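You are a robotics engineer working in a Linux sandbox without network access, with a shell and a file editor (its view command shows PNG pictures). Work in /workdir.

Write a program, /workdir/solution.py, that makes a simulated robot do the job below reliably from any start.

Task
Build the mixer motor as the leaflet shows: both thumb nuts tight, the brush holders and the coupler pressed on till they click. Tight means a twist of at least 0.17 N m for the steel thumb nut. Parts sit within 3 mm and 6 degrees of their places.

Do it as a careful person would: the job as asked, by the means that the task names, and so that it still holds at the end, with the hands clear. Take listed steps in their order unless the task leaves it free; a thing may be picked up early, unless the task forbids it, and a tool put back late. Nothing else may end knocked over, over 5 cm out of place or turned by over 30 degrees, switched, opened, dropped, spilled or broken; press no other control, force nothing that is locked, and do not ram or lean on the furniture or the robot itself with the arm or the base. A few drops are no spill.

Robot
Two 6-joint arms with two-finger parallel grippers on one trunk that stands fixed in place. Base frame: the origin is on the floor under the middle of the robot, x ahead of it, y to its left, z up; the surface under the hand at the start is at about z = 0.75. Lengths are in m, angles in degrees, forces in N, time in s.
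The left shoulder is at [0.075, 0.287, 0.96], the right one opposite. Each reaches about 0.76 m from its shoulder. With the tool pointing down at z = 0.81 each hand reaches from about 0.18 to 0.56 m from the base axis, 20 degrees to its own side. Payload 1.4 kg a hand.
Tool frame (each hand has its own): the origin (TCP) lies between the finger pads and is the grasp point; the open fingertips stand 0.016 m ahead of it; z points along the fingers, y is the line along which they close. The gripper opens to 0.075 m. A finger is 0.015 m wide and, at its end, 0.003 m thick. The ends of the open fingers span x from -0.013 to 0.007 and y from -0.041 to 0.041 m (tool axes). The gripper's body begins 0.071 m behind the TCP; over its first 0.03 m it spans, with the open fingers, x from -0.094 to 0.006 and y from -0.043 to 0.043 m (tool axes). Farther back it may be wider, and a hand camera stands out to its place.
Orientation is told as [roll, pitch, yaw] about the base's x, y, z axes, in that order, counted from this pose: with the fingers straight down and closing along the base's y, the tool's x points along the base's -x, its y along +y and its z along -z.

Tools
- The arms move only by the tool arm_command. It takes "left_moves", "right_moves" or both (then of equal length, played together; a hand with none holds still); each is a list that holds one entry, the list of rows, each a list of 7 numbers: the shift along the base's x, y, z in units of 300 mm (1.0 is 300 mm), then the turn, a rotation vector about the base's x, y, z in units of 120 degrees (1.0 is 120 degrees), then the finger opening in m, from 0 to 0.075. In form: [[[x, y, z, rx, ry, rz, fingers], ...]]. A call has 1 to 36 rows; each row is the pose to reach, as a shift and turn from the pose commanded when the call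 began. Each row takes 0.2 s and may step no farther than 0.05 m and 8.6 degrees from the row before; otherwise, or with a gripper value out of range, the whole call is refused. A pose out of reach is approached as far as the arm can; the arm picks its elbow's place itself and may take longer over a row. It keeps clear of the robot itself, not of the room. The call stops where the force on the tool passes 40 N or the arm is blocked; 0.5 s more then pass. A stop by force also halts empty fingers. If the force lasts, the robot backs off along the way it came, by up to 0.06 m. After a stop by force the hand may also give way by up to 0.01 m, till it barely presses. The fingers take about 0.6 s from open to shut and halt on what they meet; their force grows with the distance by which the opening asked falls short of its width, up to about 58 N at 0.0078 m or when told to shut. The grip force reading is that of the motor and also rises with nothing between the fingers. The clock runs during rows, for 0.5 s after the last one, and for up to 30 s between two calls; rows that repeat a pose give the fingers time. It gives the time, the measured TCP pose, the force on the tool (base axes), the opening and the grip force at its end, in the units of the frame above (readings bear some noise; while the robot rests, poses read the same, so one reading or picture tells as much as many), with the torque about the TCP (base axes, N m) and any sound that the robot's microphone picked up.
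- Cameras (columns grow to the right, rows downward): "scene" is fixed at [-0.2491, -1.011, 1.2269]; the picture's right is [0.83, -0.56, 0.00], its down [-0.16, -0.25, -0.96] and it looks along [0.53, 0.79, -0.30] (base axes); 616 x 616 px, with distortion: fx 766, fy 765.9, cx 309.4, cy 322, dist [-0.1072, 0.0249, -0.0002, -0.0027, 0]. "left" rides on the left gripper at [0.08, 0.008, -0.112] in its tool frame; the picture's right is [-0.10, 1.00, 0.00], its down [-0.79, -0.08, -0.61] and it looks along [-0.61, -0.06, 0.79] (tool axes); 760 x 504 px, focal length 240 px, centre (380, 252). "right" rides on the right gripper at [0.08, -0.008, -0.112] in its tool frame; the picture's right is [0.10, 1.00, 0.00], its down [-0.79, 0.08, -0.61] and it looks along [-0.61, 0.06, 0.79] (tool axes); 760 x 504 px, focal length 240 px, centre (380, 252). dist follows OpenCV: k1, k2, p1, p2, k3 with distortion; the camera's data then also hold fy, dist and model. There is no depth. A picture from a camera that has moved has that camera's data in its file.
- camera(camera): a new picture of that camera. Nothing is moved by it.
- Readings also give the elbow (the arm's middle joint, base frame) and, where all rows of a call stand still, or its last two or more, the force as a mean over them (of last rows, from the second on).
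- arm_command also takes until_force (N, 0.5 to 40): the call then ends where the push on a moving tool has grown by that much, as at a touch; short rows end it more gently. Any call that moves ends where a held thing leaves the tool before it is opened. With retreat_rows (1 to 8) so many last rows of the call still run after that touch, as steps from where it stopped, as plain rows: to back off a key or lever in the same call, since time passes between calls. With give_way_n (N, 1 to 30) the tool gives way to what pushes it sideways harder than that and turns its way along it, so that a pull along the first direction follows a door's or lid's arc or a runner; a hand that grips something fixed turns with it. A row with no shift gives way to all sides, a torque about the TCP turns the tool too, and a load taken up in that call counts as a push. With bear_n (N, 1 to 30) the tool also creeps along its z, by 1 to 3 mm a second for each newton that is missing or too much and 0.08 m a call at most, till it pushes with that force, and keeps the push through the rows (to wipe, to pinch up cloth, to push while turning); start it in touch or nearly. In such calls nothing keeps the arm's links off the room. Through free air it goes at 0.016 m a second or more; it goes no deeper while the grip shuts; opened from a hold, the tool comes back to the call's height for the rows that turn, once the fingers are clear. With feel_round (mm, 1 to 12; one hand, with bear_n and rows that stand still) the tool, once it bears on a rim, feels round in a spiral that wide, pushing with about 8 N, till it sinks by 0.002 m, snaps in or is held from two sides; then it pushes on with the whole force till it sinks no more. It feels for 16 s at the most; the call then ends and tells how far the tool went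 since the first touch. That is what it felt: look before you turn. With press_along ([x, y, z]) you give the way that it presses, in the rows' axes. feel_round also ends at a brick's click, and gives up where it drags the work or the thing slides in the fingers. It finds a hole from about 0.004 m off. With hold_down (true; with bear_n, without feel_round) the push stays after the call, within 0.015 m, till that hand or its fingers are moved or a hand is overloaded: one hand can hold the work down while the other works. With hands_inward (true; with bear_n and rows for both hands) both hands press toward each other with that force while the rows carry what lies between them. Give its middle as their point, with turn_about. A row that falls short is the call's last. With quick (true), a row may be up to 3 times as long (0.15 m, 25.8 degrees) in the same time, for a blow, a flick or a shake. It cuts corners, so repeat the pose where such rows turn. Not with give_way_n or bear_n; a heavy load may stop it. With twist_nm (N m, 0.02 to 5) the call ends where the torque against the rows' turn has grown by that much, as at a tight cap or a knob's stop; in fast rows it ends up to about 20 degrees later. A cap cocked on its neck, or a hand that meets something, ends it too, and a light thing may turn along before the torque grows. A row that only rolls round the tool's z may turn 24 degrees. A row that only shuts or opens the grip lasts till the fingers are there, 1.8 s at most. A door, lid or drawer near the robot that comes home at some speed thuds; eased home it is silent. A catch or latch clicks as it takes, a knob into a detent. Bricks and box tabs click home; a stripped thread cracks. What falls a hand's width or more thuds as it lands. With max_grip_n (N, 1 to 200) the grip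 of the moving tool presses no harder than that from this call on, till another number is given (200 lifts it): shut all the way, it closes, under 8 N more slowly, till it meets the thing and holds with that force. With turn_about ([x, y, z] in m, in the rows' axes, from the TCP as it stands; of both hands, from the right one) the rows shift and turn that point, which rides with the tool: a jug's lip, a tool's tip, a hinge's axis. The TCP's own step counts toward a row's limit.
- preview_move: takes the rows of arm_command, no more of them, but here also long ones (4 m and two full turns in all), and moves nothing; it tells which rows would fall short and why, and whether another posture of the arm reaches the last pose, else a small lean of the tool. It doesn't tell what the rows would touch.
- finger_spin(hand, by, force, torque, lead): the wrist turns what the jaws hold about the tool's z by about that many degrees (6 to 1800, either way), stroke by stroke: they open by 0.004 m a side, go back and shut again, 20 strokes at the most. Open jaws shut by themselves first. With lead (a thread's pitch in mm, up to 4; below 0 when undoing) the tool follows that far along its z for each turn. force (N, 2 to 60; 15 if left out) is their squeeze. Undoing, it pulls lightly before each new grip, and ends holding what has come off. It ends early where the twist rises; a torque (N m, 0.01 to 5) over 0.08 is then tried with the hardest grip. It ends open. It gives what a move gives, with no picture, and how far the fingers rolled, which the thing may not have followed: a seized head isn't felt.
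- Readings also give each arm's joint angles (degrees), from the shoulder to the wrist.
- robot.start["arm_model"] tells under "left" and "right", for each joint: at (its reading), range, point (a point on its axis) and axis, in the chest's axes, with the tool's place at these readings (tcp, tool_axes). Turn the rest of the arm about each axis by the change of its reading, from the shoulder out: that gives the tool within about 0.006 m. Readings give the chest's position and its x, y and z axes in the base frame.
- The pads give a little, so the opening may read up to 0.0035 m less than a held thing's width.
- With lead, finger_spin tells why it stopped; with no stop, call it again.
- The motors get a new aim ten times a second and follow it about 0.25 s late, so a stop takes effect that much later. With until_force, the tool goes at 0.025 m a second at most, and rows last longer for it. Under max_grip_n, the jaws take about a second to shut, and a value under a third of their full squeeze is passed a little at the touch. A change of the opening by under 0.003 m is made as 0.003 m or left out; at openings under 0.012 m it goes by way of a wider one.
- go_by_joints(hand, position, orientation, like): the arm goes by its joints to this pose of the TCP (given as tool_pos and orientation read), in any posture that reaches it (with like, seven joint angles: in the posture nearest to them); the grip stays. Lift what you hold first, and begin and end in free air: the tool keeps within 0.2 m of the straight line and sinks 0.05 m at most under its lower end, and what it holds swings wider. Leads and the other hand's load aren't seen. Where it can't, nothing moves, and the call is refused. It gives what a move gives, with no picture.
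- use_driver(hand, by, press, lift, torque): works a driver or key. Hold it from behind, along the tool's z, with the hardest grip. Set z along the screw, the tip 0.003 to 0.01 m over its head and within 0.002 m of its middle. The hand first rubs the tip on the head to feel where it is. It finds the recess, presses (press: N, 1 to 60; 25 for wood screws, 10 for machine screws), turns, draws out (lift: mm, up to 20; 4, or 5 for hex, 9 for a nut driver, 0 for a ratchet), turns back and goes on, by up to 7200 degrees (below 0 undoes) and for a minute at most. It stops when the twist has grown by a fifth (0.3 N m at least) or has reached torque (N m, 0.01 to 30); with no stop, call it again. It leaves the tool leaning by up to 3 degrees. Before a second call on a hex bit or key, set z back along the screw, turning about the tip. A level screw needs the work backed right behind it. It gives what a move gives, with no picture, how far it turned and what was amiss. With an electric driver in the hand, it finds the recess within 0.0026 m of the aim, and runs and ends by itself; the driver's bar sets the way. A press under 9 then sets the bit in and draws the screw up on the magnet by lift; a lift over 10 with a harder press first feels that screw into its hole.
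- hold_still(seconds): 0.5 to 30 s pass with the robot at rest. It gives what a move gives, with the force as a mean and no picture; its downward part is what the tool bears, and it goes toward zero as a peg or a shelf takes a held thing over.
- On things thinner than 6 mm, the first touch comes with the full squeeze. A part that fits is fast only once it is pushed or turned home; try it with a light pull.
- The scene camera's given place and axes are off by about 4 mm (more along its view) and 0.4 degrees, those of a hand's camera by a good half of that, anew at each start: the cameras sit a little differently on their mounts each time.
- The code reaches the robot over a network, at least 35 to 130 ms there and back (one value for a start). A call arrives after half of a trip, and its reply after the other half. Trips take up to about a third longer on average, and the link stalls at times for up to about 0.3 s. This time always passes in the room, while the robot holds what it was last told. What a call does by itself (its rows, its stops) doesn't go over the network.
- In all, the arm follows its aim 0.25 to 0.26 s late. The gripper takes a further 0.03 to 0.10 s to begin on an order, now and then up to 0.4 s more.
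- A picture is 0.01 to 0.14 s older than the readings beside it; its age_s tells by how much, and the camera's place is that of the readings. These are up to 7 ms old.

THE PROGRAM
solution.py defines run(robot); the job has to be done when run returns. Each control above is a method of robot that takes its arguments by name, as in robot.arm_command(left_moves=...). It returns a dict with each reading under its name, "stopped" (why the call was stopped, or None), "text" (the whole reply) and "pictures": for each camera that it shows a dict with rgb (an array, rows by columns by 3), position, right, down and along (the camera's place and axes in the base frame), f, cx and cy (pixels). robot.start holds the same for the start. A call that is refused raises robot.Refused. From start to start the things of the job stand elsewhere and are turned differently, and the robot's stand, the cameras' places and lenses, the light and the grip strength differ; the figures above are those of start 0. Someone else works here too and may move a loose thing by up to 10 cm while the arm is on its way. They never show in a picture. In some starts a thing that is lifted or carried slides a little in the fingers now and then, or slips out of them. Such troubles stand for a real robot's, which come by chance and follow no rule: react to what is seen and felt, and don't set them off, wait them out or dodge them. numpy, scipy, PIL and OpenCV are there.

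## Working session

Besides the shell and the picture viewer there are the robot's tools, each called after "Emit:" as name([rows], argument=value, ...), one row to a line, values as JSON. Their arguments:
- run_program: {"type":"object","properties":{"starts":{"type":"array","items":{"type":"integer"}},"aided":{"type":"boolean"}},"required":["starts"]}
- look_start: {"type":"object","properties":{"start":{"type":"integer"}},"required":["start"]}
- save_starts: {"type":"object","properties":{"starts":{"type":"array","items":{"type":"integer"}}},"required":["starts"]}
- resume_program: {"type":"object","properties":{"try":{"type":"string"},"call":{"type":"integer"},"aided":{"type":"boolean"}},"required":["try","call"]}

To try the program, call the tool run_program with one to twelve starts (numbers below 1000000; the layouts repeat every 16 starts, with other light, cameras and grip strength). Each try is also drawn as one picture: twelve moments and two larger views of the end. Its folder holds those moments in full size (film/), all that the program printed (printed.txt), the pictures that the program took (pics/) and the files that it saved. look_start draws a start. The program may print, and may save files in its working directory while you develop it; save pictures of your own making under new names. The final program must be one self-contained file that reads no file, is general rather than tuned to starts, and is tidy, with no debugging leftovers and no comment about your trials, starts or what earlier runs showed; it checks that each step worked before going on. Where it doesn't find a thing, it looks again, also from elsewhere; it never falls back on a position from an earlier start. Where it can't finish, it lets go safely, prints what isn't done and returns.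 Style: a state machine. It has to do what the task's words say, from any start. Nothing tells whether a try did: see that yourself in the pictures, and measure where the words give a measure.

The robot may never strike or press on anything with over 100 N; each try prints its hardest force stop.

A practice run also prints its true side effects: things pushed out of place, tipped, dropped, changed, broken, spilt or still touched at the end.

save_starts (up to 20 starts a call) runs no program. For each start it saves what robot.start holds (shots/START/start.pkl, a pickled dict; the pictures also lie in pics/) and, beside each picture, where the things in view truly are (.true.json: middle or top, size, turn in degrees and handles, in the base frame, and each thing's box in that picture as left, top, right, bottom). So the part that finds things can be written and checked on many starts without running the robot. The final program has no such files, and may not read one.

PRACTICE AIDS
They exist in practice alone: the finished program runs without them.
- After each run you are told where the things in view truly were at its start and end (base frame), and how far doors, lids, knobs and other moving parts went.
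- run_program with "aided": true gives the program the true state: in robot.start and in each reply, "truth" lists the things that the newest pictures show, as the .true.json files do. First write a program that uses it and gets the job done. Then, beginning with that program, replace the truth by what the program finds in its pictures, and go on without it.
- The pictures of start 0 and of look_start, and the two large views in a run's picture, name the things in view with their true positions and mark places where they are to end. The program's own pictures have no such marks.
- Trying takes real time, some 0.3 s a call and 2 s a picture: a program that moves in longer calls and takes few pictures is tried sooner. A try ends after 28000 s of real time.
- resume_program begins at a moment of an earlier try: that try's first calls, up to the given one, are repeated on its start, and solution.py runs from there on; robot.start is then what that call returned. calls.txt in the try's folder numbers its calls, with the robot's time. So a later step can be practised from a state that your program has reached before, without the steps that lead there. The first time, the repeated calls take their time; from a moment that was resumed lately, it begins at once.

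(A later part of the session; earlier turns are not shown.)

```bash
cd /workdir; cat src/m_job.py
```

```text
# ---------------------------------------------------------------- the job

IN_HAND = np.array([0.7, 0.4, 0.9, 0.3, 1.5, 0.3])      # how far a held part may have shifted, in the tool's axes
ON_MOTOR = np.array([0.7, 0.7, 3, 1.5, 1.5, 3])
SLIDES = steps_grid([0], [-0.7, 0, 0.7], either_way(7.5, 0.75) + 3, [0], either_way(24, 3), [0])
SEEKS = (2.0, 2.0, 2.5, 3.0, 2.0, 3.5, 2.5, 4.0)        # mm, the radius circled in each try at a gate
PUSHES = (9, 15, 21, 27, 33)                            # N
TIGHT = 0.31            # N m as read, well over 0.17 N m and the wrist's own friction
THREAD = 1              # mm a turn
PATIENCE = 12           # setbacks at one step before giving up
TROUBLES = (Setback, ValueError, IndexError)            # the last two: a fit or a plan had nothing to work on


class State(Enum):
    SURVEY = auto()
    FIND = auto()
    PLAN = auto()
    HAUL = auto()
    SHOVE = auto()
    PICK = auto()
    BRING = auto()
    SET_DOWN = auto()
    INSERT = auto()
    TIGHTEN = auto()
    RELEASE = auto()
    CHECK = auto()
    REGRIP = auto()
    RECOVER = auto()
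    FINISH = auto()
    END = auto()


class Job:
    """The state machine: each state is a method that returns the next state."""

    def __init__(self, robot):
        self.robot = robot
        self.calibrations = {name: Calibration(name) for name in SIDES}
        self.hands = {name: Hand(robot, name, self.calibrations) for name in SIDES}
        self.hand = self.hands["left"]      # the one that is not parked
        self.world = self.hauling = self.shoving = self.move = None
        self.goal = None                    # the tool pose that the hand is making for
        self.spin = self.stroke = None      # how the part is turned on its seat; for a nut, the angles of a stroke
        self.offset = None                  # how far from its seat the part was seen
        self.placed = False                 # the part is on the motor, but not yet seen to be home
        self.lost = False                   # it was neither seen nor felt there, so it may have fallen off
        self.tight = False                  # the nut in work has been seen to bear the twist
        self.doubt = None                   # a place where things may not be as they are thought to be
        self.stages = [list(stage) for stage in STAGES]
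        self.setbacks = self.plans = self.hauls = 0
        self.state = State.SURVEY

    @property
    def step(self):
        return self.move.target.step

    @property
    def seated(self):
        """The part in work as it will sit on the motor."""
        return Thing(self.step.kind, self.world.motor.pose @ self.step.pose() @ self.spin)

    @property
    def least_match(self):
        """The more often things have gone wrong, the fainter the likeness that is followed up."""
        return max(FOUND - 0.02 * self.setbacks, FAINT)

    def advance(self):
        try:
            self.state = getattr(self, self.state.name.lower())()
        except (*TROUBLES, self.robot.Refused) as trouble:
            print(f"Setback in {self.state.name}: {trouble}")
            self.setbacks += 1
            self.state = State.RECOVER if self.setbacks <= PATIENCE else State.FINISH

    # ------------------------------------------------------------ getting about

    def travel(self, goal):
        hand, arm = self.hand, self.hand.calibration
        bulk = Bulk(max(hand.width, hand.opening), hand.load)
        hand.follow(route(arm, hand.joints, arm.joints_for(goal), self.world.cloud(), bulk))

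    def use(self, name):
        if self.hand.name != name:
            self.travel(parking(self.hand.name))
        self.hand = self.hands[name]
        return self.hand

    def top_near(self, place):
        """The height of the highest thing round a place."""
        cloud = np.vstack([thing.skin for thing in self.world.everything()])
        return cloud[length(cloud[:, :2] - place[:2]) < 0.07, 2].max(initial=BENCH + 0.03)

    def back_off(self):
        """Straight up, till the hand and its load are over what stands around. Tells whether they came free."""
        hand, start = self.hand, self.hand.tool
        rise = self.top_near(start[:3, 3]) + 0.015 - BENCH - Bulk(hand.width, hand.load).height(start)
        if rise > 0:
            hand.work_to(shifted(start, 0.022 * UP), pace=0.008)
            if hand.load and gap(start, hand.tool)[2] < 0.01:
                hand.work_to(start, pace=0.008)
                return False
            hand.work_to(shifted(start, max(rise, 0.022) * UP), pace=0.012)
        return True

    # ------------------------------------------------------------ looking

    def look_round(self, place=None):
        """Views of a place from several sides, or of the whole bench. A hand that holds a part takes them all."""
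        load = self.hand.load
        arms = [self.hand.calibration] if load else list(self.calibrations.values())
        height = 0.9 + 0.003 * self.setbacks
        hang = max(load.skin[:, 2].max() - 0.016, 0) if load else 0
        if place is None:
            viewpoints = [(arm.hand, lifted(arm, survey_pose(arm.hand, *spot, height + 0.02), height + hang))
                          for arm in arms for spot in SURVEY]
        else:
            viewpoints = close_ups(arms, place, max(height, self.top_near(place) + 0.035) + hang)
        views = []
        for name, T in viewpoints:
            if Bulk(self.hands[name].width, load).clearance(T[None], self.world.cloud())[0] > 0.015:
                self.use(name)
                self.travel(T)
                views.append(self.hand.look())
        return views

    def see_load(self, view):
        """Corrects how the part sits in the fingers, also after it has slid."""
        hand, others, axes = self.hand, self.world.everything(), view.tool[:3, :3]
        if not hand.grips:
            raise Setback(f"the {hand.load.kind.name} has left the fingers")
        kind, last, gripped = hand.load.kind, view.tool @ hand.load.pose, view.tool @ hand.gripped
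        seen, fits = sightings(Thing(kind, last), [view], others), []
        slid = best_of(view.tool @ nudged(np.eye(4), SLIDES) @ hand.gripped, seen) if seen else last
        for start, expected, handicap in ((last, gripped, 0), (slid, gripped, 0.05), (slid, slid, 0.3)):
            held = Thing(kind, start)
            match = refine(held, sightings(held, [view], others), IN_HAND, expected=expected, axes=axes)
            fits.append((match - handicap, held.pose, expected))
        match, *poses = max(fits, key=lambda fit: fit[0])
        hand.load.pose, hand.gripped = inverse(view.tool) @ poses
        return match

    def see_motor(self, view):
        motor, part = self.world.motor, [self.hand.held] if self.hand.load else [self.seated] if self.placed else []
        match = see_again(motor, view, self.world.things + part, (4, 16), self.least_match)
        if not match:
            self.doubt = motor.middle
            raise Setback("the motor is not where it was")
        return match

    def see_work(self):
        view = self.hand.look()
        self.see_load(view)
        self.see_motor(view)

    def see_placed(self, views):
        """Looks for the part on its way down to the seat. Tells how well it shows there."""
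        step, motor, others, part = self.step, self.world.motor, self.world.everything(), self.seated
        seat, rises = part.pose, np.arange(-1, step.gates[0] - step.seat[2] + 2)
        seen = sightings(part, views, others)
        if not seen:
            return 0.0
        part.pose = best_of(shifted(seat, rises[:, None] * MM * UP), seen)
        match = refine(part, sightings(part, views, others), ON_MOTOR)
        self.offset = gap(seat, part.pose)[:3] @ motor.pose[:3, :3]
        colour = 0.5 if step.kind in BARE_STEEL else colour_fit(part, views, others, 2.5 * MM)
        return match * (0.4 + 0.6 * colour)

    # ------------------------------------------------------------ finding and planning

    def survey(self):
        for hand in self.hands.values():
            if hand.read[2, 3] < 0.95:
                hand.glide(shifted(hand.tool, (0.96 - hand.read[2, 3]) * UP), 0.03)
            hand.opening = 0.03
            hand.follow([joints_for(hand.name, parking(hand.name))])
        views = []
        for name, hand in self.hands.items():
            for spot in SURVEY:
                hand.follow([joints_for(name, survey_pose(name, *spot, 0.93 + 0.003 * self.setbacks))], 0.045)
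                views.append(hand.look())
            hand.follow([joints_for(name, parking(name))])
        spots, equations = calibrate_by_spots(views, self.calibrations)
        things = search(lacking([]), views, [])
        if not any(thing.kind is FRAME for thing in things):
            raise Setback("the frame is not in sight")
        calibrate_by_things(views, self.calibrations, things, equations)
        things += search(lacking([thing.kind for thing in things]), views, things, any_rest=True)
        self.world = World(things, spots, self.calibrations)
        return State.FIND if self.world.missing() else State.PLAN

    def find(self):
        """Looks round the doubtful place, then over the whole bench if something is still missing."""
        world, busy = self.world, self.placed and not self.lost or self.hand.load
        in_work = [self.move.source.thing.kind] if busy else []
        views = [] if self.doubt is None else self.look_round(self.doubt)
        if views:
            world.update(views, bounds(self.doubt[None], 0.15), in_work, FOUND)
        self.doubt = None
        if set(world.missing(in_work)) - {BOARD} or self.setbacks % 4 == 3:
            views = self.look_round()
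            if views:
                world.update(views, WORK_AREA, in_work, self.least_match)
        if self.lost:
            self.placed, self.lost = self.step.kind in world.missing(), False
        return State.CHECK if self.placed else State.PLAN

    def plan(self):
        self.plans, self.goal = self.plans + 1, None
        if not self.stages or self.plans > 2 * PATIENCE:
            return State.FINISH
        world, steps = self.world, self.stages[0]
        if self.hand.load:
            wanted = self.hand.load.kind is steps[0].kind and not self.hauling
            source = self.move.source.keep(self.move.choice)
            self.move = wanted and plan_toward(steps, source, world) or self.plan_letting_go()
            return State.BRING
        parts = [thing for thing in world.things if thing.kind is steps[0].kind]
        if not parts:
            raise Setback(f"no {steps[0].kind.name} is in sight")
        if set(world.missing()) - {BOARD} and not world.fitted and self.setbacks < 2:
            raise Setback("not all parts are in sight")
        self.hauling = plan_haul(world) if not world.fitted and self.hauls < 3 else None
        if self.hauling and not self.hauling.clearing:
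            return State.HAUL
        move = self.hauling.clearing if self.hauling else plan_step(steps, parts, world)
        if not move and world.drop_guard(parts[0]):
            return State.PLAN
        self.move = move or first_of(plan_room(steps, part, world) for part in parts)
        if self.move:
            return State.PICK
        self.shoving = first_of(plan_shove(steps, part, world) for part in parts)
        if self.shoving:
            return State.SHOVE
        self.doubt = parts[0].middle
        raise Setback(f"no grasp brings the {steps[0].kind.name} to its place")

    def plan_letting_go(self):
        """A carry of the held part to a free place, else back to where it was taken."""
        source = self.move.source.keep(self.move.choice)
        return plan_aside(source, self.world) or replace(self.move, target=source)

    # ------------------------------------------------------------ work on the bench

    def haul(self):
        """Slides the frame over the bench by one of its sockets."""
        hauling, motor, hand = self.hauling, self.world.motor, self.use(self.hauling.hand)
        on_frame, width = inverse(motor.pose) @ hauling.tool, PINCHES[FRAME][0].width * MM
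        self.hauls, self.goal = self.hauls + 1, hauling.tool
        self.travel(lifted(hand.calibration, hauling.tool, BENCH + 0.135))
        self.see_motor(hand.look())
        hand.set_fingers(width + 2 * RELEASE_GAP)
        self.travel(shifted(motor.pose @ on_frame, 0.025 * UP))
        self.see_motor(hand.look())
        hand.arrive(shifted(motor.pose @ on_frame, 0.019 * UP), 1.5 * MM)
        hand.arrive(motor.pose @ on_frame)
        hand.grip(width)
        try:
            hand.drag(hauling.goal @ on_frame)
        finally:
            motor.pose = Thing(FRAME, hand.tool @ inverse(on_frame)).settled
            hand.open_round(width, RELEASE_GAP)
        hand.glide(shifted(hand.tool, 0.03 * UP))
        self.see_motor(hand.look())
        self.back_off()
        return State.PLAN

    def hover(self, thing, tool, rise):
        """Goes to over a tool pose at a thing and looks. Returns that pose, set right by where the thing shows."""
        on_thing, self.goal, self.doubt = inverse(thing.pose) @ tool, tool, thing.middle
        self.travel(shifted(tool, rise * UP))
        if not see_again(thing, self.hand.look(), self.world.everything(thing), (3, 8), self.least_match):
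            self.world.things.remove(thing)
            raise Setback(f"the {thing.kind.name} is not where it was")
        return thing.pose @ on_thing

    def shove(self):
        """Pushes a part to where it can be gripped; it is then looked for anew."""
        hand, part, shift = self.use(self.shoving.hand), self.shoving.part, self.shoving.shift
        hand.set_fingers(FORK * MM)
        tool = self.hover(part, self.shoving.tool, 0.04)
        hand.arrive(shifted(tool, 0.016 * UP), 2 * MM, 2)
        hand.arrive(tool)
        self.world.things.remove(part)
        self.doubt = part.middle + shift
        for share in (1, 0.9):
            hand.work_to(shifted(tool, share * shift), pace=3 * MM)
        self.back_off()
        hand.set_fingers(0.03)
        return State.FIND

    def pick(self):
        hand, source = self.use(self.move.hand), self.move.source
        tool = self.hover(source.thing, source.tool_for(self.move.choice, hand.tool), source.rise)
        self.take(tool, source.rise, source.finger_gap)
        self.world.things.remove(source.thing)
        self.doubt, self.tight, hand.clicked = None, False, False
        hand.glide(shifted(tool, source.rise * UP))
        return State.BRING

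    def take(self, tool, rise, finger_gap):
        """Comes down on the part and grips it. A hold that is too high or too low is taken anew."""
        hand, grasp = self.hand, self.move.grasp
        opening = hand.opening = min(grasp.width + 2 * finger_gap, WIDEST)
        hand.arrive(shifted(tool, (rise - 0.008) * UP), 2 * MM, 2)
        hand.glide(shifted(tool, 0.004 * UP), 0.01)
        for attempt in range(3):
            if attempt:
                hand.set_fingers(opening)
            hand.arrive(tool)
            hand.grip(grasp.width)
            if abs(gap(hand.tool, tool)[2]) < grasp.pinch.slack * MM:
                break
        miss = gap(np.eye(4), inverse(hand.tool) @ tool) * [1, 0, 1, 0, 1, 0]       # the pads set the rest right
        hand.gripped = nudged(np.eye(4), miss) @ inverse(grasp.tool)
        hand.load = Thing(self.move.source.thing.kind, hand.gripped)

    def bring(self):
        """Carries the part to over its seat, or over a place on the bench."""
        hand, move, step, motor = self.hand, self.move, self.step, self.world.motor
        self.goal = move.target.tool_for(move.choice, hand.tool)
        place = self.goal @ inverse(move.grasp.tool)
        if not step:
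            self.travel(shifted(place @ inverse(hand.load.pose), move.target.rise * UP))
            return State.SET_DOWN
        self.spin = pose((inverse(motor.pose) @ place)[:3, :3])
        if step.kind is NUT:
            self.stroke = longest_stroke(hand.calibration, motor.pose @ step.pose(), move.grasp, move.target.cloud)
            self.spin = pose(about("z", self.stroke[0]))
        self.travel(self.tool_at(step.top))
        return State.INSERT

    def set_down(self):
        hand, target, grasp = self.hand, self.move.target, self.move.grasp
        self.see_load(hand.look())
        tool = self.goal @ inverse(grasp.tool) @ inverse(hand.load.pose)
        for height in (target.rise - 0.012, 0.012, 0.004, 0.0, -0.0015):
            hand.glide(shifted(tool, height * UP))
        thing = replace(target.thing, pose=target.thing.settled)
        hand.load, self.doubt = None, thing.middle
        hand.open_round(grasp.width, target.finger_gap)
        hand.glide(shifted(tool, target.rise * UP))
        self.goal = None
        if not see_again(thing, hand.look(), self.world.everything(), (4, 9), self.least_match):
            raise Setback(f"the {thing.kind.name} is not where it was put")
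        self.world.things.append(thing)
        self.doubt = None
        return State.PLAN

    # ------------------------------------------------------------ work on the motor

    def tool_at(self, height):
        """The tool's pose with the held part at this height over its seat's place."""
        return self.world.motor.pose @ self.step.pose(height) @ self.spin @ inverse(self.hand.load.pose)

    def height(self):
        return (inverse(self.world.motor.pose) @ self.hand.held.pose)[2, 3] / MM

    def off_axis(self):
        """The shift that would bring the held part over its seat."""
        return gap(self.hand.tool, self.tool_at(self.height()))[:3] * [1, 1, 0]

    def insert(self):
        hand, step = self.hand, self.step
        self.see_work()
        for gate in step.gates:
            self.pass_gate(gate)
        if step.kind is NUT:
            return State.TIGHTEN
        for radius in () if step.kind in CLICKING else (0, 2, 3):
            if self.height() > step.bottom + 1 + radius / 2:
                hand.work_to(self.tool_at(step.bottom - 2 - 2 * radius), radius * MM, 5 * MM, 1 + 2 * radius)
                self.see_work()
        return State.RELEASE

    def is_past(self, gate, attempt):
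        """Whether the part has found its way at a gate. The more tries have failed, the less its height is trusted."""
        depth, bite = gate - self.height(), self.step.bite if gate == self.step.gates[-1] else 4
        return depth > 4 or depth > bite - 0.4 * attempt and length(self.off_axis()) < 1.6 * MM

    def pass_gate(self, gate):
        """Lowers the part in small circles till it finds its way; each try allows for the drift of the last."""
        hand, step, drift = self.hand, self.step, np.zeros(3)
        for attempt, radius in enumerate(SEEKS):
            if attempt and gate == step.gates[0]:
                hand.work_to(self.tool_at(gate + 18), pace=5 * MM)
            if attempt or not self.is_past(gate, 0):
                if self.height() > step.gates[0] + 8:
                    hand.arrive(self.tool_at(gate + 7), 1.5 * MM)
                else:
                    hand.work_to(self.tool_at(gate + 5), pace=5 * MM)
                self.see_work()
                hand.work_to(shifted(self.tool_at(max(gate - 8, step.bottom - 4)), drift), radius * MM, linger=5)
                self.see_work()
            drift = np.clip(drift + 0.4 * self.off_axis(), -4 * MM, 4 * MM)
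            if self.is_past(gate, attempt) and (step.kind not in CLICKING or self.press(attempt)):
                return
        raise Setback(f"the {step.kind.name} does not go in")

    def press(self, attempt):
        """Pushes ever harder on the held part, unless it stands on a rim. Tells whether it clicked."""
        hand, seat = self.hand, self.step.seat[2]
        hand.work_to(self.tool_at(seat - 6), 2 * MM, 2 * MM, 2)
        for force in PUSHES:
            if hand.clicked or not hand.push(self.tool_at(seat), hand.load.pose[:3, 3], force):
                break
            if self.height() > seat + 4.6 + 0.6 * max(attempt - 3, 0):
                break
        hand.work_to(self.tool_at(self.height() - 3), pace=6 * MM)
        self.placed = hand.clicked
        self.see_work()
        return hand.clicked

    def tighten(self):
        """Spins the nut down stroke by stroke; once the twist has risen, goes on in steps and reads it."""
        hand, step, yaws, grasp = self.hand, self.step, self.stroke, self.move.grasp
        start, press = self.height(), 4 * MM * (yaws[1:] > yaws[-3])
        self.placed, snug = True, False

        def wind(poses, rises=0.0, **options):
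            return hand.send(shifted(hand.as_read(poses), np.multiply.outer(rises + hand.lag[2], UP)), **options)

        for turns in np.arange(0, 11, (yaws[0] - yaws[-1]) / 360):
            height = max(start - THREAD * turns, step.seat[2] + 2)
            tools = round_stud(self.world.motor.pose @ step.pose(height), yaws, grasp)
            if snug:
                twists = [0]
                for tool in tools[1:12]:
                    if np.mean(twists[-2:]) <= TIGHT:
                        wind(np.array([tool] * 4))
                        twists.append(hand.twist)
                self.tight = np.mean(twists[-2:]) > TIGHT or np.mean(twists[-4:]) > 0.85 * TIGHT      # or the pads slip
                if self.tight:
                    return State.RELEASE
                snug = np.mean(twists[-4:]) > 0.5 * TIGHT
            else:
                snug = not wind(tools[1:], -press, twist_nm=0.2)
            hand.open_round(grasp.width, RELEASE_GAP)
            wind(tools[np.argmin(length(gap(hand.tool, tools)[:, 3:]))::-1])
            miss = gap(hand.tool, tools[0])
            hand.lag[2] = np.clip(hand.lag[2] + 0.5 * miss[2], -8 * MM, 8 * MM)
            if length(miss[:2]) > 4.5 * MM:       # a finger has caught on the bridge
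                wind(tools[[0, 0, 0, 0]], np.array([12, 12, 6, 0]) * MM)
            hand.grip(grasp.width)
        raise Setback("the nut does not tighten")

    def release(self):
        hand = self.hand
        hand.load, self.placed = None, True
        hand.open_round(self.move.grasp.width, self.step.finger_gap)
        hand.glide(shifted(hand.tool, min(self.move.target.rise, 0.05) * UP))
        view = hand.look()
        self.see_motor(view)
        seen = self.see_placed([view]) > FOUND
        return self.tick_off() if self.is_home(seen) else State.CHECK

    def check(self):
        """Looks at the part from several sides."""
        world = self.world
        views = self.look_round(world.motor.middle)
        relocate(world.motor, views, world.things + [self.seated], 3)
        seen = self.see_placed(views) > self.least_match
        if self.is_home(seen):
            return self.tick_off()
        if not seen:
            self.lost, self.doubt = True, world.motor.middle
            raise Setback(f"the {self.step.kind.name} does not show on the motor")
        self.setbacks += 1
        return State.REGRIP if self.setbacks <= PATIENCE else State.FINISH

    def is_home(self, seen):
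        if self.step.kind in CLICKING:
            return self.hands[self.move.hand].clicked
        return seen and self.offset[2] < 3.2 * MM and (self.tight or self.step.kind is not NUT)

    def tick_off(self):
        self.world.add_fitted(Thing(self.step.kind, self.step.pose()))
        self.world.shunned.clear()
        self.stages[0].remove(self.step)
        self.stages = [stage for stage in self.stages if stage]
        self.setbacks, self.plans, self.placed = 0, 0, False
        return State.PLAN

    def regrip(self):
        """Takes hold again of a part that is on the motor, but not home."""
        hand, step, motor = self.use(self.move.hand), self.step, self.world.motor
        on_motor = shifted(step.pose() @ self.spin, self.offset) @ self.move.grasp.tool
        rise = max((step.top - step.seat[2]) * MM - self.offset[2], 0.02)
        self.travel(shifted(motor.pose @ on_motor, rise * UP))
        self.see_motor(hand.look())
        self.lost = True
        self.take(motor.pose @ on_motor, rise, step.finger_gap)
        self.placed, self.lost, self.tight = step.kind is NUT, False, False
        return State.INSERT

    # ------------------------------------------------------------ after a setback, and at the end

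    def recover(self):
        hand = self.hand
        if self.world is None:
            return State.SURVEY
        if hand.load and self.placed:
            return State.RELEASE
        over_seat = bool(hand.load and self.step and self.spin is not None and length(self.off_axis()) < 0.015)
        if hand.load and not hand.grips:
            self.placed, self.doubt = over_seat, None if over_seat else hand.held.middle
            hand.load = None
        elif self.goal is not None:
            self.world.shunned.append(self.goal)
        self.goal = None
        return State.RELEASE if not self.back_off() and over_seat else State.FIND

    def let_go(self):
        if self.hand.load and self.placed:
            self.release()
        elif self.hand.load and self.hand.grips:
            self.back_off()
            self.move = self.plan_letting_go()
            self.bring()
            self.set_down()

    def park(self):
        self.back_off()
        self.travel(parking(self.hand.name))

    def finish(self):
        for action in (self.let_go, self.park) if self.world else ():
            try:
                action()
            except (*TROUBLES, self.robot.Refused) as trouble:
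                print(f"Setback in FINISH: {trouble}")
        left = [step.kind.name for stage in self.stages for step in stage]
        print("Not done: " + ", ".join(left) if left else "The motor is built.")
        return State.END


def run(robot):
    job = Job(robot)
    while job.state is not State.END:
        job.advance()
```

```bash
cd /workdir; cat src/l_steps.py; cat dev/harness.py; cat dev/cfg_drop.py; cat dev/t30.py
```

```text
# ---------------------------------------------------------------- the leaflet's steps

@dataclass(eq=False)
class Step:
    kind: Kind
    seat: tuple             # where the part's origin belongs, in mm in the frame's axes
    gates: tuple            # its heights where it has to find a hole or a pin
    release: float = 0      # how far over the seat it may be let go
    bite: float = 4         # how far under the last gate it is known to be in
    finger_gap: float = RELEASE_GAP
    pitch: tuple = (0, np.inf)      # the tool's best pitch, and how much more or less does little harm

    @property
    def bottom(self):
        return self.seat[2] + self.release

    @property
    def top(self):
        """A height at which the part passes over the motor."""
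        return max(self.gates[0], STUD_TOP) + 15

    def pose(self, height=None):
        x, y, z = self.seat
        return pose(position=np.array([x, y, z if height is None else height]) * MM)


SHAFT_TOP = 141
STAGES = [
    [Step(BEARING, (0, 0, 19), (24,), release=2.5, bite=1.3, finger_gap=2.5 * MM, pitch=(-16, 6))],
    [Step(HOLDER, (0, side * SOCKET_Y, 21), (30,), bite=0.8, finger_gap=3 * MM, pitch=(0, 12)) for side in (1, -1)],
    [Step(BRASS, (side * STUD_X, 0, 14), (STUD_TOP,)) for side in (1, -1)],
    [Step(STATOR, (0, 0, 45.7), (STUD_TOP - 6.3,))],
    [Step(ARMATURE, (0, 0, 18), (80, 44, 29))],
    [Step(BLUE, (side * STUD_X, 0, 72), (STUD_TOP,)) for side in (1, -1)],
    [Step(BRIDGE, (0, 0, 92), (SHAFT_TOP, STUD_TOP))],
    [Step(NUT, (side * STUD_X, 0, 99.6), (STUD_TOP,), release=3.4, bite=1, pitch=(0, 6)) for side in (1, -1)],
    [Step(BEARING, (0, 0, 100), (SHAFT_TOP, 105), release=2.5, bite=1.3)],
    [Step(FAN, (0, 0, 110), (SHAFT_TOP,))],
    [Step(COUPLER, (0, 0, 129), (SHAFT_TOP,), pitch=(-4, 12))],
]
CLICKING = (HOLDER, COUPLER)
BARE_STEEL = (STATOR, BRIDGE, NUT, FAN)     # their colour does not tell them from the motor


def round_stud(seat, yaws, grasp):
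    return seat @ pose(about("z", yaws)) @ grasp.tool


def longest_stroke(arm, seat, grasp, cloud):
    """The angles of the longest clockwise turn that the hand has room for round a nut's seat."""
    yaws = -np.arange(0, 720, 6.0)
    tools = round_stud(seat, yaws, grasp)
    free = joint_room(arm.rough_joints(tools)) > 9
    if free.any():
        free[free] = bulk_at(35).clearance(tools[free], cloud[cloud[:, 2] > BENCH + STUD_TOP * MM]) > 3 * MM
    return max((part[1:] for part in np.split(yaws, np.flatnonzero(~free))), key=len)


def seat_of(step, world, cloud):
    part = Thing(step.kind, world.motor.pose @ step.pose(step.bottom))
    seat = Placement(part, world, cloud, (step.top - step.bottom) * MM, step.finger_gap, 0.5 * MM)
    seat.step = step
    seat.costs += [((grasp.pitch - step.pitch[0]) / step.pitch[1]) ** 2 for grasp in seat.grasps]
    for (i, hand), (j, grasp) in product(enumerate(SIDES), enumerate(seat.grasps)) if step.kind is NUT else ():
        fit = abs(grasp.pitch) <= 32 and not grasp.pinch.tip
        stroke = longest_stroke(world.arms[hand], world.motor.pose @ step.pose(), grasp, cloud) if fit else []
        seat.costs[i, :, j] += 200 / len(stroke) if len(stroke) > 6 else np.inf
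    return seat


def plan_toward(steps, source, world):
    """The next carry on the cheapest way from source to the seat of one of the steps."""
    cloud = world.cloud(source.thing)
    return plan_move(source, [seat_of(step, world, cloud) for step in steps], lambda: stops_for(source.thing, world))


def plan_step(steps, parts, world):
    """The cheapest next carry of one of the parts."""
    for sources in zip(*(ways_to_take(part, world) for part in parts)):
        moves = [move for move in (plan_toward(steps, source, world) for source in sources) if move]
        if moves:
            return min(moves, key=lambda move: move.cost)
    return None


def plan_room(steps, part, world):
    """A carry that takes away a neighbour which keeps the part from its seat."""
    crowded_spots = np.array([part.middle[:2], world.motor.middle[:2]])
    reserved = np.vstack([ring(radius, 12, spot) for spot in crowded_spots for radius in (0.03, 0.07)])
    distances = {other: (length(crowded_spots - other.middle[:2]) - [0, 0.04]).min()
                 for other in world.things if other is not part and other.kind is not BOARD}
    roomier = copy(world)
    for other in sorted(distances, key=distances.get)[:4]:
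        move = clear_away(other, world, [reserved])
        if move:
            roomier.things = [thing for thing in roomier.things if thing is not other]
            if plan_step(steps, [part], roomier):
                return move
    return None


# ---------------------------------------------------------------- freeing a part that cannot be gripped

FORK = 6        # mm, the opening of the fingers while they push
FORK_TILTS = np.array(list(product((0, 180), (-20, 0, 20, 40), either_way(30, 15))))      # yaw, pitch and lean


@dataclass
class Shove:
    """Pushing a part over the bench with the fingertips."""
    hand: str
    part: Thing
    tool: np.ndarray            # where the fingers come down
    shift: np.ndarray
    cost: float


def fork_behind(part, bearing):
    """Tool poses with the fingertips low behind the part, to push it this way."""
    way, axes = about("z", bearing)[:, 0], tool_axes(*(FORK_TILTS + [bearing, 0, 0]).T)
    tips = part.middle + way * (((part.skin - part.middle) @ way).min() - 0.012)
    tools = pose(axes, tips - 0.016 * axes[..., 2])
    return shifted(tools, np.outer(part.skin[:, 2].min() - BENCH + 2.5 * MM - bulk_at(FORK).height(tools), UP))


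def possible_shoves(part, world):
    """For each free way of the part, the hand and the tool pose that push it there best."""
    bases = [thing for thing in world.everything() if thing.kind.name in LEDGES]
    cloud, loose, bulk = world.cloud(part), cKDTree(world.cloud(part, *bases)), bulk_at(FORK)
    for bearing, distance in product(range(0, 360, 15), (0.05, 0.09)):
        shift, tools = distance * about("z", bearing)[:, 0], fork_behind(part, bearing)
        way = [replace(part, pose=shifted(part.pose, share * shift)) for share in (0.3, 0.55, 0.8, 1)]
        if (any(crowded(moved, bases) or loose.query(moved.skin)[0].min() < 0.01 for moved in way)
                or world.inland(way[-1].middle[:2]) < min(world.inland(part.middle[:2]), 0.01)):
            continue
        costs = np.array([reach_cost(arm, tools, 0.04) + reach_cost(arm, shifted(tools, shift), 0.04)
                          for arm in world.arms.values()]) + (length(FORK_TILTS[:, 1:]) / 28) ** 2 + 20 * distance
        for step, points in ((0, part.skin), (0, cloud), (0.025 * UP, cloud), (shift / 2, cloud), (shift, cloud)):
            free = np.isfinite(costs).any(0)
            if free.any():
                costs[:, free] += shortfall(bulk.clearance(shifted(tools[free], step), points), 2 * MM, 6 * MM)
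        hand, best = np.unravel_index(np.argmin(costs), costs.shape)
        if np.isfinite(costs[hand, best]):
            yield Shove(list(SIDES)[hand], part, tools[best], shift, costs[hand, best])


def plan_shove(steps, part, world):
    """The best shove after which the part can be taken to its seat."""
    after, drop = copy(world), (part.skin[:, 2].min() - BENCH) * UP
    after.things = [thing for thing in world.things if thing is not part]
    for shove in sorted(possible_shoves(part, world), key=lambda shove: shove.cost)[:8]:
        moved = replace(part, pose=shifted(part.pose, shove.shift - drop))
        if not crowded(moved, after.everything()) and plan_step(steps, [moved], after):
            return shove
    return None


# ---------------------------------------------------------------- bringing the frame within easy reach

PLATE = np.array([65, 45]) * MM
HAULS = steps_grid(either_way(270, 15), either_way(270, 15), [0], [0], [0], [0, -24, 24])


@dataclass
class Haul:
    """Sliding the frame over the bench by one of its sockets."""
    hand: str
    tool: np.ndarray
    goal: np.ndarray            # the frame's pose after it
    clearing: Move | None       # a carry that has to clear the way before


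def stand_cost(frames, world):
    """How awkward it is to build the motor with the frame at each of these poses."""
    roots = np.array([arm_root(hand)[:2] for hand in SIDES])
    studs = carry(frames, np.array([[STUD_X, 0, 0], [-STUD_X, 0, 0]]) * MM)[..., None, :2]
    middles = frames[:, :2, 3]
    reach = length(middles[:, None] - roots)
    cost = excess(length(studs - roots).min(-1).max(-1), 0.44, 0.01) + excess(reach, 0.46, 0.09).sum(-1)
    cost += excess(16, room_for_first_bearing(frames, world), 3)
    for armature in (thing.middle[:2] for thing in world.things if thing.kind is ARMATURE):
        cost += excess(reach[:, np.argmin(length(armature - roots))], 0.46, 0.04)
        cost += excess(0.13, length(middles - armature), 0.02)
    walls = np.vstack([world.clutter, world.guard])[:, :2]
    return cost + excess(0.15, cKDTree(walls).query(middles)[0], 0.025) + excess(0.34, middles[:, 0], 0.025)


def excess(value, limit, unit):
    return (np.maximum(value - limit, 0) / unit) ** 2


def room_for_first_bearing(frames, world):
    """The joint room of the better hand. The fingers only fit between the sockets, and leaning away from the studs."""
    step = STAGES[0][0]
    grasp = Grasp(PINCHES[step.kind][0], step.pitch[0])
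    on_frame = np.array([step.pose(height) @ pose(about("z", [[90], [-90]])) for height in (step.bottom, step.top)])
    tools = frames @ on_frame @ grasp.tool
    return np.max([joint_room(arm.rough_joints(tools)).min(0) for arm in world.arms.values()], (0, 1))


def off_plate(frames, points):
    """For each pose of the frame, how near its plate is to the points."""
    points = np.unique((points * [1, 1, 0] / 0.004).round(), axis=0) * 0.004
    return length(np.maximum(np.abs(carry(inverse(frames), points)[..., :2]) - PLATE, 0)).min(-1)


def worthwhile_hauls(world):
    """The steps of the frame that gain more than they cost, and what each of them gains."""
    frame = world.motor.pose
    corners = carry(nudged(frame, HAULS), at_height(rectangle(*PLATE), 0))[..., :2]
    hauls = HAULS[(world.inland(corners).min(1) > -0.005) & (length(HAULS[:, :3]) < 0.28)]
    cost = stand_cost(nudged(frame, hauls), world) + 3 + hauls[:, 5] ** 2 + 10 * length(hauls[:, :3])
    gain = stand_cost(frame[None], world) - cost
    return hauls[gain > 0], gain[gain > 0]


def plan_haul(world):
    """The haul that is most worth its while, if any is."""
    hauls, gain = worthwhile_hauls(world)
    if not len(hauls):
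        return None
    ways, blocks = np.array([nudged(world.motor.pose, share * hauls) for share in np.linspace(0, 1, 9)]), {}
    for thing in world.things:
        room = np.min([off_plate(frames, thing.skin) for frames in ways], 0)
        blocks[thing] = room < (0.012 if thing.kind is BOARD else 0.02)
        gain[blocks[thing]] -= np.inf if thing.kind in (BOARD, ARMATURE) else 1 + (thing.kind.radius / 0.025) ** 2
    for _ in range(30):
        best = np.argmax(gain)
        if gain[best] <= 0:
            break
        gain[best], way = 0, ways[::2, best]
        blockers = [thing for thing in world.things if blocks[thing][best]]
        hand, tool = haul_grasp(way, world, world.cloud(world.motor, *blockers))
        if hand is None:
            continue
        if not blockers:
            return Haul(hand, tool, way[-1], None)
        swept = carry(way, at_height(spots_in([-PLATE, PLATE], 0.015), 0))[..., :2].reshape(-1, 2)
        largest = max(blockers, key=lambda thing: thing.kind.radius)
        clearing = clear_away(largest, world, [swept])
        if clearing:
            return Haul(hand, tool, way[-1], clearing)
        gain[blocks[largest]] = 0
    return None


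def haul_grasp(way, world, cloud):
    """The hand, and its first tool pose, that best keeps hold of a socket through these poses of the frame."""
    skin = FRAME.shape.skin
    skin = skin[(np.abs(skin[:, 1]) < 15 * MM) | (skin[:, 2] < 13.5 * MM)]
    stands = [Placement(Thing(FRAME, T), world, np.vstack([cloud, carry(T, skin)]), 0.03, RELEASE_GAP, 2 * MM).check()
              for T in way]
    costs = sum(stand.costs for stand in stands)
    hand, *grasp = np.unravel_index(np.argmin(costs), costs.shape)
    return list(SIDES)[hand] if np.isfinite(costs.min()) else None, stands[0].tools[tuple(grasp)]


# ---------------------------------------------------------------- places to look from

# x, y (to the hand's own side), yaw, pitch and lean of the tool for a look round the whole bench
SURVEY = [(0.30, 0.34, 0, 0, 0), (0.45, 0.36, 0, 25, 0), (0.42, 0.44, -75, 5, 0), (0.36, 0.26, 0, 5, 25),
          (0.43, 0.26, -85, 0, 0), (0.45, 0.20, 0, 25, 0), (0.41, 0.08, -95, 5, 10), (0.43, 0.03, -10, 25, 0),
          (0.30, 0.08, -20, 0, 0), (0.38, 0.13, 55, 5, -10), (0.43, 0.30, 75, 0, -10), (0.36, 0.30, 10, 10, -25)]
# outward and sideways shift, yaw and pitch of the tool for a look round one place
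CLOSE_UP = [(-0.09, 0, 0, 0), (-0.02, 0.09, -50, 0), (0.04, 0.04, 30, 15), (0.04, -0.04, -30, 15),
            (-0.02, -0.09, 50, 0)]


def survey_pose(hand, x, y, yaw, pitch, lean, height):
    side = SIDES[hand]
    return pose(tool_axes(side * yaw, pitch, side * lean), [x, side * y, height])


def parking(hand):
    return survey_pose(hand, 0.24, 0.45, 30, 0, 0, 1.0)


def lifted(arm, T, height):
    return arm.tool_at(raised(arm.hand, arm.joints_for(T), height))


def close_ups(arms, place, height):
    """The hand of the nearest arm, with tool poses that show the place from several sides."""
    arm = min(arms, key=lambda arm: length(place - arm_root(arm.hand)))
    bearing = angle(*(place - arm_root(arm.hand))[1::-1])
    for out, aside, yaw, pitch in CLOSE_UP:
        position = at_height(place[:2], height) + about("z", bearing) @ [out, aside, 0]
        yield arm.hand, lifted(arm, pose(tool_axes(bearing + yaw, pitch), position), height)
# dev harness: logs, checkpoints, truth comparison. solution.py stub: from harness import run
import sys,os,time,re,glob,traceback,io; sys.path.insert(0,'/workdir/dev')
os.environ['OMP_NUM_THREADS']='1';os.environ['OPENBLAS_NUM_THREADS']='1'
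import lib,build,pickle; build.load(globals())
TROUBLES=(Setback,)
np.set_printoptions(suppress=True,precision=2,linewidth=200);cv2.setNumThreads(1)
NAMES={'motor frame':FRAME,'ball bearing':BEARING,'long brass pillar':BRASS,'short blue pillar':BLUE,'stator':STATOR,'armature':ARMATURE,'bearing bridge':BRIDGE,'cooling fan':FAN,'brush holder':HOLDER,'steel thumb nut':NUT,'black coupler':COUPLER,'peg board':BOARD}
STD=('left_','right_','chest','t:')
Rest.__repr__=lambda r:'(%g,%g)'%(r.tip,r.lift)
class Proxy:
    def __init__(s,robot): s.r=robot;s.start=robot.start;s.Refused=robot.Refused;s.n=0;s.truth={};s.t=0;s.job=None;s.last=None;s.log=[];s.lens=[]
    def __getattr__(s,name):
        def call(**k):
            r=getattr(s.r,name)(**k);s.n+=1;s.last=r;s.t=r.get('t',s.t)
            if r.get('truth'): s.truth=r['truth']
            if name=='camera' and s.job and os.environ.get('LENS'):
                h=s.job.hands[k['camera']];p=r['pictures'][h.name];s.lens.append((s.n,h.name,h.read,pose(np.c_[p['right'],p['down'],p['along']],p['position']),h.width,h.force,h.load is not None))
            extra=[l for l in r['text'].split('\n') if l.strip() and not l.startswith(STD)]
            if name!='camera' and (r.get('stopped') or name!='arm_command' or any('joints allow' not in l for l in extra)): print('   #%d'%s.n,name,{a:b for a,b in k.items() if 'moves' not in a},r.get('stopped'),[l[:400] for l in extra if 'joints allow' not in l])
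            return r
        return call
def ident(o):
    if isinstance(o,Proxy): return 'robot'
    if isinstance(o,Kind) and o in KINDS: return 'K%d'%KINDS.index(o)
    if isinstance(o,Step):
        for i,st in enumerate(STAGES):
            if o in st: return 'S%d,%d'%(i,st.index(o))
class P(pickle.Pickler):
    def persistent_id(s,o): return ident(o)
def load_job(f,robot):
    class U(pickle.Unpickler):
        def persistent_load(s,i): return robot if i=='robot' else KINDS[int(i[1:])] if i[0]=='K' else STAGES[int(i[1:].split(',')[0])][int(i.split(',')[1])]
        def find_class(s,m,n): return globals()[n] if m in('harness','__main__','off') else super().find_class(m,n)
    j=U(open(f,'rb')).load()
    for t in (j.world.everything()+j.world.fitted if j.world else [])+([j.move.source.thing,j.move.target.thing] if j.move else []):
        if isinstance(t.rest,tuple): t.rest=Rest(*t.rest)
    return j
def truth_in_frame(R,kinds=None):
    f=[t for t in R.truth if t['name']=='motor frame']
    if not f: return 'no frame in view'
    f=f[0];F=pose(about('z',f['yaw']),[*f['centre'][:2],.75]);out=[]
    for t in R.truth:
        p=carry(inverse(F),np.array(t['centre']))*1e3
        if t is not f and abs(p[0])<62 and abs(p[1])<45 and (kinds is None or NAMES.get(t['name']) in kinds): out.append('%s (%.1f %.1f z0 %.1f) t%s y%d'%(t['name'].split()[-1],p[0],p[1],p[2]-t['size'][2]*500,t['tilt'],wrap(t['yaw']-f['yaw'])))
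    return 'frame %s %s t%s: '%(f['centre'][:2],f['yaw'],f['tilt'])+'; '.join(out)
def wrapm(cls,name,after):
    f=getattr(cls,name)
    def g(self,*a,**k):
        b=after(self,None,a,k,None,True);r=f(self,*a,**k);after(self,r,a,k,b,False);return r
    setattr(cls,name,g)
def install(R):
    def send(h,r,a,k,b,pre):
        if pre: return (h.command.copy(),h.read.copy())
        R.log.append(dict(n=R.n,t=R.t,hand=h.name,c0=b[0],r0=b[1],rows=np.array(a[0][-3:]),c=h.command,r=h.read,F=h.force,w=h.width,load=h.load.kind.name if h.load else None,state=R.job.state.name))
        if R.job.state.name=='TIGHTEN' and len(a[0])==4 and np.allclose(a[0][0],a[0][3]): print('   #%d twist %.2f lag %.1f'%(R.n,h.twist,np.degrees(gap(h.read,h.command)[5])))
    wrapm(Hand,'send',send)
    def feel(h,r,a,k,b,pre):
        if not pre: print('   #%d work'%R.n,a[1:],'at',(inverse(R.job.world.motor.pose)@h.held.pose)[:3,3]*1e3 if h.load else h.tool[2,3]*1e3-750,'miss',gap(h.tool,a[0])/STEP,'F',h.force)
    wrapm(Hand,'work_to',feel)
    def arr(h,r,a,k,b,pre):
        if not pre: print('   #%d arrive miss'%R.n,gap(h.tool,a[0])/STEP)
    wrapm(Hand,'arrive',arr)
    def fing(h,r,a,k,b,pre):
        if not pre and R.job.state.name!='TIGHTEN': print('   #%d fingers %.1f -> %.1f'%(R.n,a[0]*1e3,h.width*1e3),R.last[h.name+'_finger_force'])
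    wrapm(Hand,'set_fingers',fing)
    def look(h,v,a,k,b,pre):
        if pre: return R.n
        if R.n>b+1: print('   #%d UNSETTLED look'%R.n,R.n-b)
        v.n=R.n;R.view=v;os.makedirs('v',exist_ok=True)
        pickle.dump(dict(png=cv2.imencode('.png',v.rgb)[1],f=v.focal,hand=v.hand,joints=v.joints,opening=v.opening,cal=h.calibration.values,truth=R.truth,state=R.job.state.name),open('v/%04d.pkl'%R.n,'wb'))
    wrapm(Hand,'look',look)
    def load(j,r,a,k,b,pre):
        if pre: return j.hand.load.pose.copy()
        H=j.hand.held;tr=[t for t in R.truth if NAMES.get(t['name']) is H.kind];e=min([(np.array(t['centre'])-H.middle)*1e3 for t in tr],key=length) if tr else None
        print('   #%d load match %.2f'%(R.n,r),'shift',gap(b,j.hand.load.pose)/STEP,'truth-est',e)
    wrapm(Job,'see_load',load)
    def mot(j,r,a,k,b,pre):
        if pre: return j.world.motor.pose.copy()
        tr=[t for t in R.truth if t['name']=='motor frame'];print('   #%d motor match %.2f'%(R.n,r),'shift',gap(b,j.world.motor.pose)/STEP,'part at',j.hand.load and (inverse(j.world.motor.pose)@j.hand.held.pose)[:3,3]*1e3,j.hand.load and truth_in_frame(R,[j.hand.load.kind]).split(':')[-1])
    wrapm(Job,'see_motor',mot)
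    def fitd(j,r,a,k,b,pre):
        if not pre: print('   #%d FITTED'%R.n,j.step.kind.name,len(a[0]),'match %.2f'%r,j.offset is not None and j.offset*1e3,truth_in_frame(R,[j.step.kind]).split(':')[-1])
    wrapm(Job,'see_placed',fitd)
    def push(h,r,a,k,b,pre):
        if not pre: print('   #%d push'%R.n,a[2],'at',(inverse(R.job.world.motor.pose)@h.held.pose)[:3,3]*1e3,'miss',gap(h.tool,a[0])/STEP,'F',h.force)
    wrapm(Hand,'push',push)
    def take(j,r,a,k,b,pre):
        if pre: return
        H=j.hand.held;tr=[t for t in R.truth if NAMES.get(t['name']) is H.kind];e=min([(np.array(t['centre'])-H.middle)*1e3 for t in tr],key=length) if tr else None
        print('   #%d TAKEN miss'%R.n,gap(j.hand.tool,a[0])/STEP,'truth-est',e)
    wrapm(Job,'take',take)
    sa=globals()['see_again']
    def see(thing,view,others,reaches,least):
        b=thing.pose.copy();m=sa(thing,view,others,reaches,least)
        if thing is not R.job.world.motor:
            tr=[t for t in R.truth if NAMES.get(t['name']) is thing.kind];e=min([(np.array(t['centre'])-thing.middle)*1e3 for t in tr],key=length) if tr else None
            print('   #%d SEEN'%R.n,thing.kind.name,'match %.2f'%m,'shift',gap(b,thing.pose)/STEP,'truth-est',e)
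        return m
    globals()['see_again']=see
    def upd(w,r,a,k,b,pre):
        if pre: return list(w.things)
        print('   #%d UPDATE lost'%R.n,[(t.kind.name,t.middle) for t in b if t not in w.things],'found',[(t.kind.name,t.middle,t.rest) for t in w.things if t not in b],'missing',[k.name for k in w.missing()])
        print('      truth',[(t['name'],t['centre'],t['tilt']) for t in R.truth if t['name'] in NAMES and t['centre'][2]<.83 and min(length(u.middle-t['centre']) for u in w.everything())>.005 and length((w.motor.middle-t['centre'])[:2])>.045])
    wrapm(World,'update',upd)
def show(job,R,tag='',kinds=None,look=True):
    h=job.hand;F=h.force;txt=[l[:300] for l in h.text.split('\n') if l.strip() and not l.startswith(STD) and 'joints allow' not in l]
    if look: h.look()
    p=carry(inverse(job.world.motor.pose),h.held.pose[:3,3] if h.load else h.tool[:3,3])*1e3
    print('#%d %s'%(R.n,tag),'est',p,'cmd-read',gap(h.read,h.command)/STEP,'F',F,'w %.1f'%(h.width*1e3),truth_in_frame(R,kinds))
def run(robot):
    out=sys.stdout;sys.stdout=open('out.txt','w',buffering=1);R=Proxy(robot);cfg={}
    exec(open('/workdir/dev/cfg.py').read(),globals(),cfg);globals().update(cfg)
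    start=int(os.getcwd().split('start')[-1].split('_')[0].split('/')[0]);job=None
    if robot.start.get('t',0)>0 or 't' not in robot.start:
        f=cfg['RESUME'];f=f[start] if isinstance(f,dict) else f;later=f[2:];f=glob.glob('/workdir/runs/%s_start%d/ck/%04d_*'%(f[0],start,f[1]));f=max(f,key=os.path.getmtime);job=load_job(f,R);R.n=int(os.path.basename(f).split('_')[0]);print('resumed',f)
        if later:
            R.n=later[0]
            for h in job.hands.values(): h.note(robot.start);h.forget_command()
    else: job=Job(R)
    R.job=job;install(R);os.makedirs('ck',exist_ok=True);t0=time.time()
    try:
        while job.state is not State.END:
            st=job.state;m=job.move
            with open('ck/%04d_%s.pkl'%(R.n,st.name),'wb') as f: P(f).dump(job)
            print('== #%d %s t=%.0f real=%.0f cpu=%.0f'%(R.n,st.name,R.t,time.time()-t0,time.process_time()),'%s %s pitch %d pinch %d cost %.1f %s -> %s'%(m.source.thing.kind.name,m.hand,m.grasp.pitch,PINCHES[m.source.thing.kind].index(m.grasp.pinch),m.cost,(m.source.thing.middle,m.source.thing.rest),job.step.seat if job.step else (m.target.thing.middle,m.target.thing.rest)) if st is State.PICK else '')
            if cfg.get('hook') and cfg['hook'](job,R): break
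            job.advance()
            if st.name in('RELEASE','HAUL') and R.truth: print('   TRUTH',truth_in_frame(R,[job.step.kind] if job.move and job.step else []))
            if os.path.exists('/workdir/STOP') or os.path.exists('STOP'): break
    except Exception: traceback.print_exc(file=sys.stdout);print(traceback.format_exc()[-600:],file=out)
    pickle.dump(R.log,open('moves.pkl','wb'));pickle.dump(R.lens,open('lens.pkl','wb'));print('end',job.state,'left',sum(map(len,job.stages)),'t',R.t,'calls',R.n,'real',round(time.time()-t0),'MB',__import__('resource').getrusage(0).ru_maxrss//1024,file=out)
DROPS={0:[ARMATURE,BLUE,BRIDGE,NUT,FAN,COUPLER],1:[BEARING,HOLDER,STATOR,ARMATURE,COUPLER],2:[HOLDER,BRASS,ARMATURE,BRIDGE,FAN],3:[BEARING,STATOR,BLUE,NUT,COUPLER],
       4:[BRASS,ARMATURE,NUT,FAN,COUPLER],5:[BEARING,HOLDER,BRASS,BLUE,BRIDGE],6:[STATOR,ARMATURE,BRIDGE,NUT,FAN],7:[HOLDER,BRASS,BLUE,NUT,BEARING,COUPLER]}
def hook(job,R):
    if not hasattr(Hand,'plain_follow'):
        start=int(os.getcwd().split('start')[-1].split('_')[0]);todo=list(DROPS[start%8]);rng=np.random.default_rng(start);Hand.plain_follow=Hand.follow
        def follow(h,postures,pace=.04):
            j=R.job
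            if not(j.state is State.BRING and h.load and j.step and h.load.kind in todo): return h.plain_follow(postures,pace)
            todo.remove(h.load.kind)
            legs=zip([joints_for(h.name,h.command)]+postures,postures);C=chain(h.name,np.vstack([swing(h.name,a,b,pace) for a,b in legs]))[0]
            C=np.vstack([straight(a,b,.049) for a,b in zip([h.command,*C],C)]);k=int(rng.uniform(.1,.85)*len(C));n=min(k+3,len(C),36);k=max(n-3,0)
            rows=np.c_[gap(h.command,C[:n])/ROW_UNITS,np.where(np.arange(n)>=k,min(h.width+.012,.075),h.opening)]
            h.note(R.arm_command(**{h.name+'_moves':[rows.tolist()]}));h.command=C[n-1];h.set_fingers(h.opening)
            print('   #%d DROPPED'%R.n,h.load.kind.name,'row',k,'of',len(C),'at',h.held.middle,'motor',j.world.motor.middle)
            raise Setback('dropped on purpose')
        Hand.follow=follow
    return R.t>2300 or job.setbacks>6
# Monte Carlo: can a part that has slipped be planned for?
from t26 import *
import random
def case(seed):
    rng=np.random.default_rng(seed);fs=sorted(f for r in('037','039','041') for f in glob.glob(f'/workdir/runs/{r}_start*/ck/*_PICK.pkl') if '037_start84' not in f and '037_start85' not in f)
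    while True:
        f=fs[rng.integers(len(fs))];run,s=f.split('/')[-3].split('_start');j=ldjob(run,int(f.split('/')[-1][:4]),int(s))
        if j.move is None or j.move.source.thing not in j.world.things: continue
        W=j.world;src=j.move.source.thing;k=src.kind;steps=next(st for st in j.stages if st[0].kind is k);W.things.remove(src)
        if steps is not j.stages[0]: continue
        for _ in range(30):
            u=rng.random()**1.5;spot=(src.middle+u*(j.move.target.thing.middle-src.middle))[:2]+rng.normal(0,.025,2)
            rest=k.rests[rng.integers(len(k.rests))] if rng.random()<.7 else k.rests[0];yaw=rng.random()*360
            t=Thing(k,k.resting(rest,yaw,spot),rest)
            if crowded(t,W.everything()):
                rest=replace(rest,lift=rest.lift+14);t=Thing(k,k.resting(rest,yaw,spot),rest)
                if crowded(t,W.everything()) or not stands_over(t,W.motor,14): continue
            if cKDTree(W.clutter).query(t.skin)[0].min()<.006: continue
            W.things.append(t);return j,t,steps,f.split('/')[-3:]
def tryplan(j,t,steps):
    W=j.world;m=plan_step(steps,[t],W)
    if not m and W.drop_guard(t): m=plan_step(steps,[t],W)
    m=m or plan_room(steps,t,W)
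    if not m:
        t0=time.time();m=plan_shove(steps,t,W);print('   shove %.0fs'%(time.time()-t0),m and (m.hand,m.shift,m.tool[:3,2]))
    return m
if __name__=='__main__':
    seeds=range(*map(int,sys.argv[1].split(':'))) if ':' in sys.argv[1] else map(int,sys.argv[1:])
    for seed in seeds:
        j,t,steps,f=case(seed);t0=time.time();m=tryplan(j,t,steps)
        rel=carry(inverse(j.world.motor.pose),t.middle)*1e3
        print(seed,'OK' if m else 'NONE',t.kind.name,(t.rest.tip,t.rest.lift),t.middle[:2],'axis',t.pose[:2,2],'in frame',rel[:2].round(),'reach %.2f'%min(length(t.middle[:2]-arm_root(h)[:2]) for h in SIDES),'fitted',len(j.world.fitted),'%.0fs'%(time.time()-t0),m and round(m.cost,1),flush=True)
```

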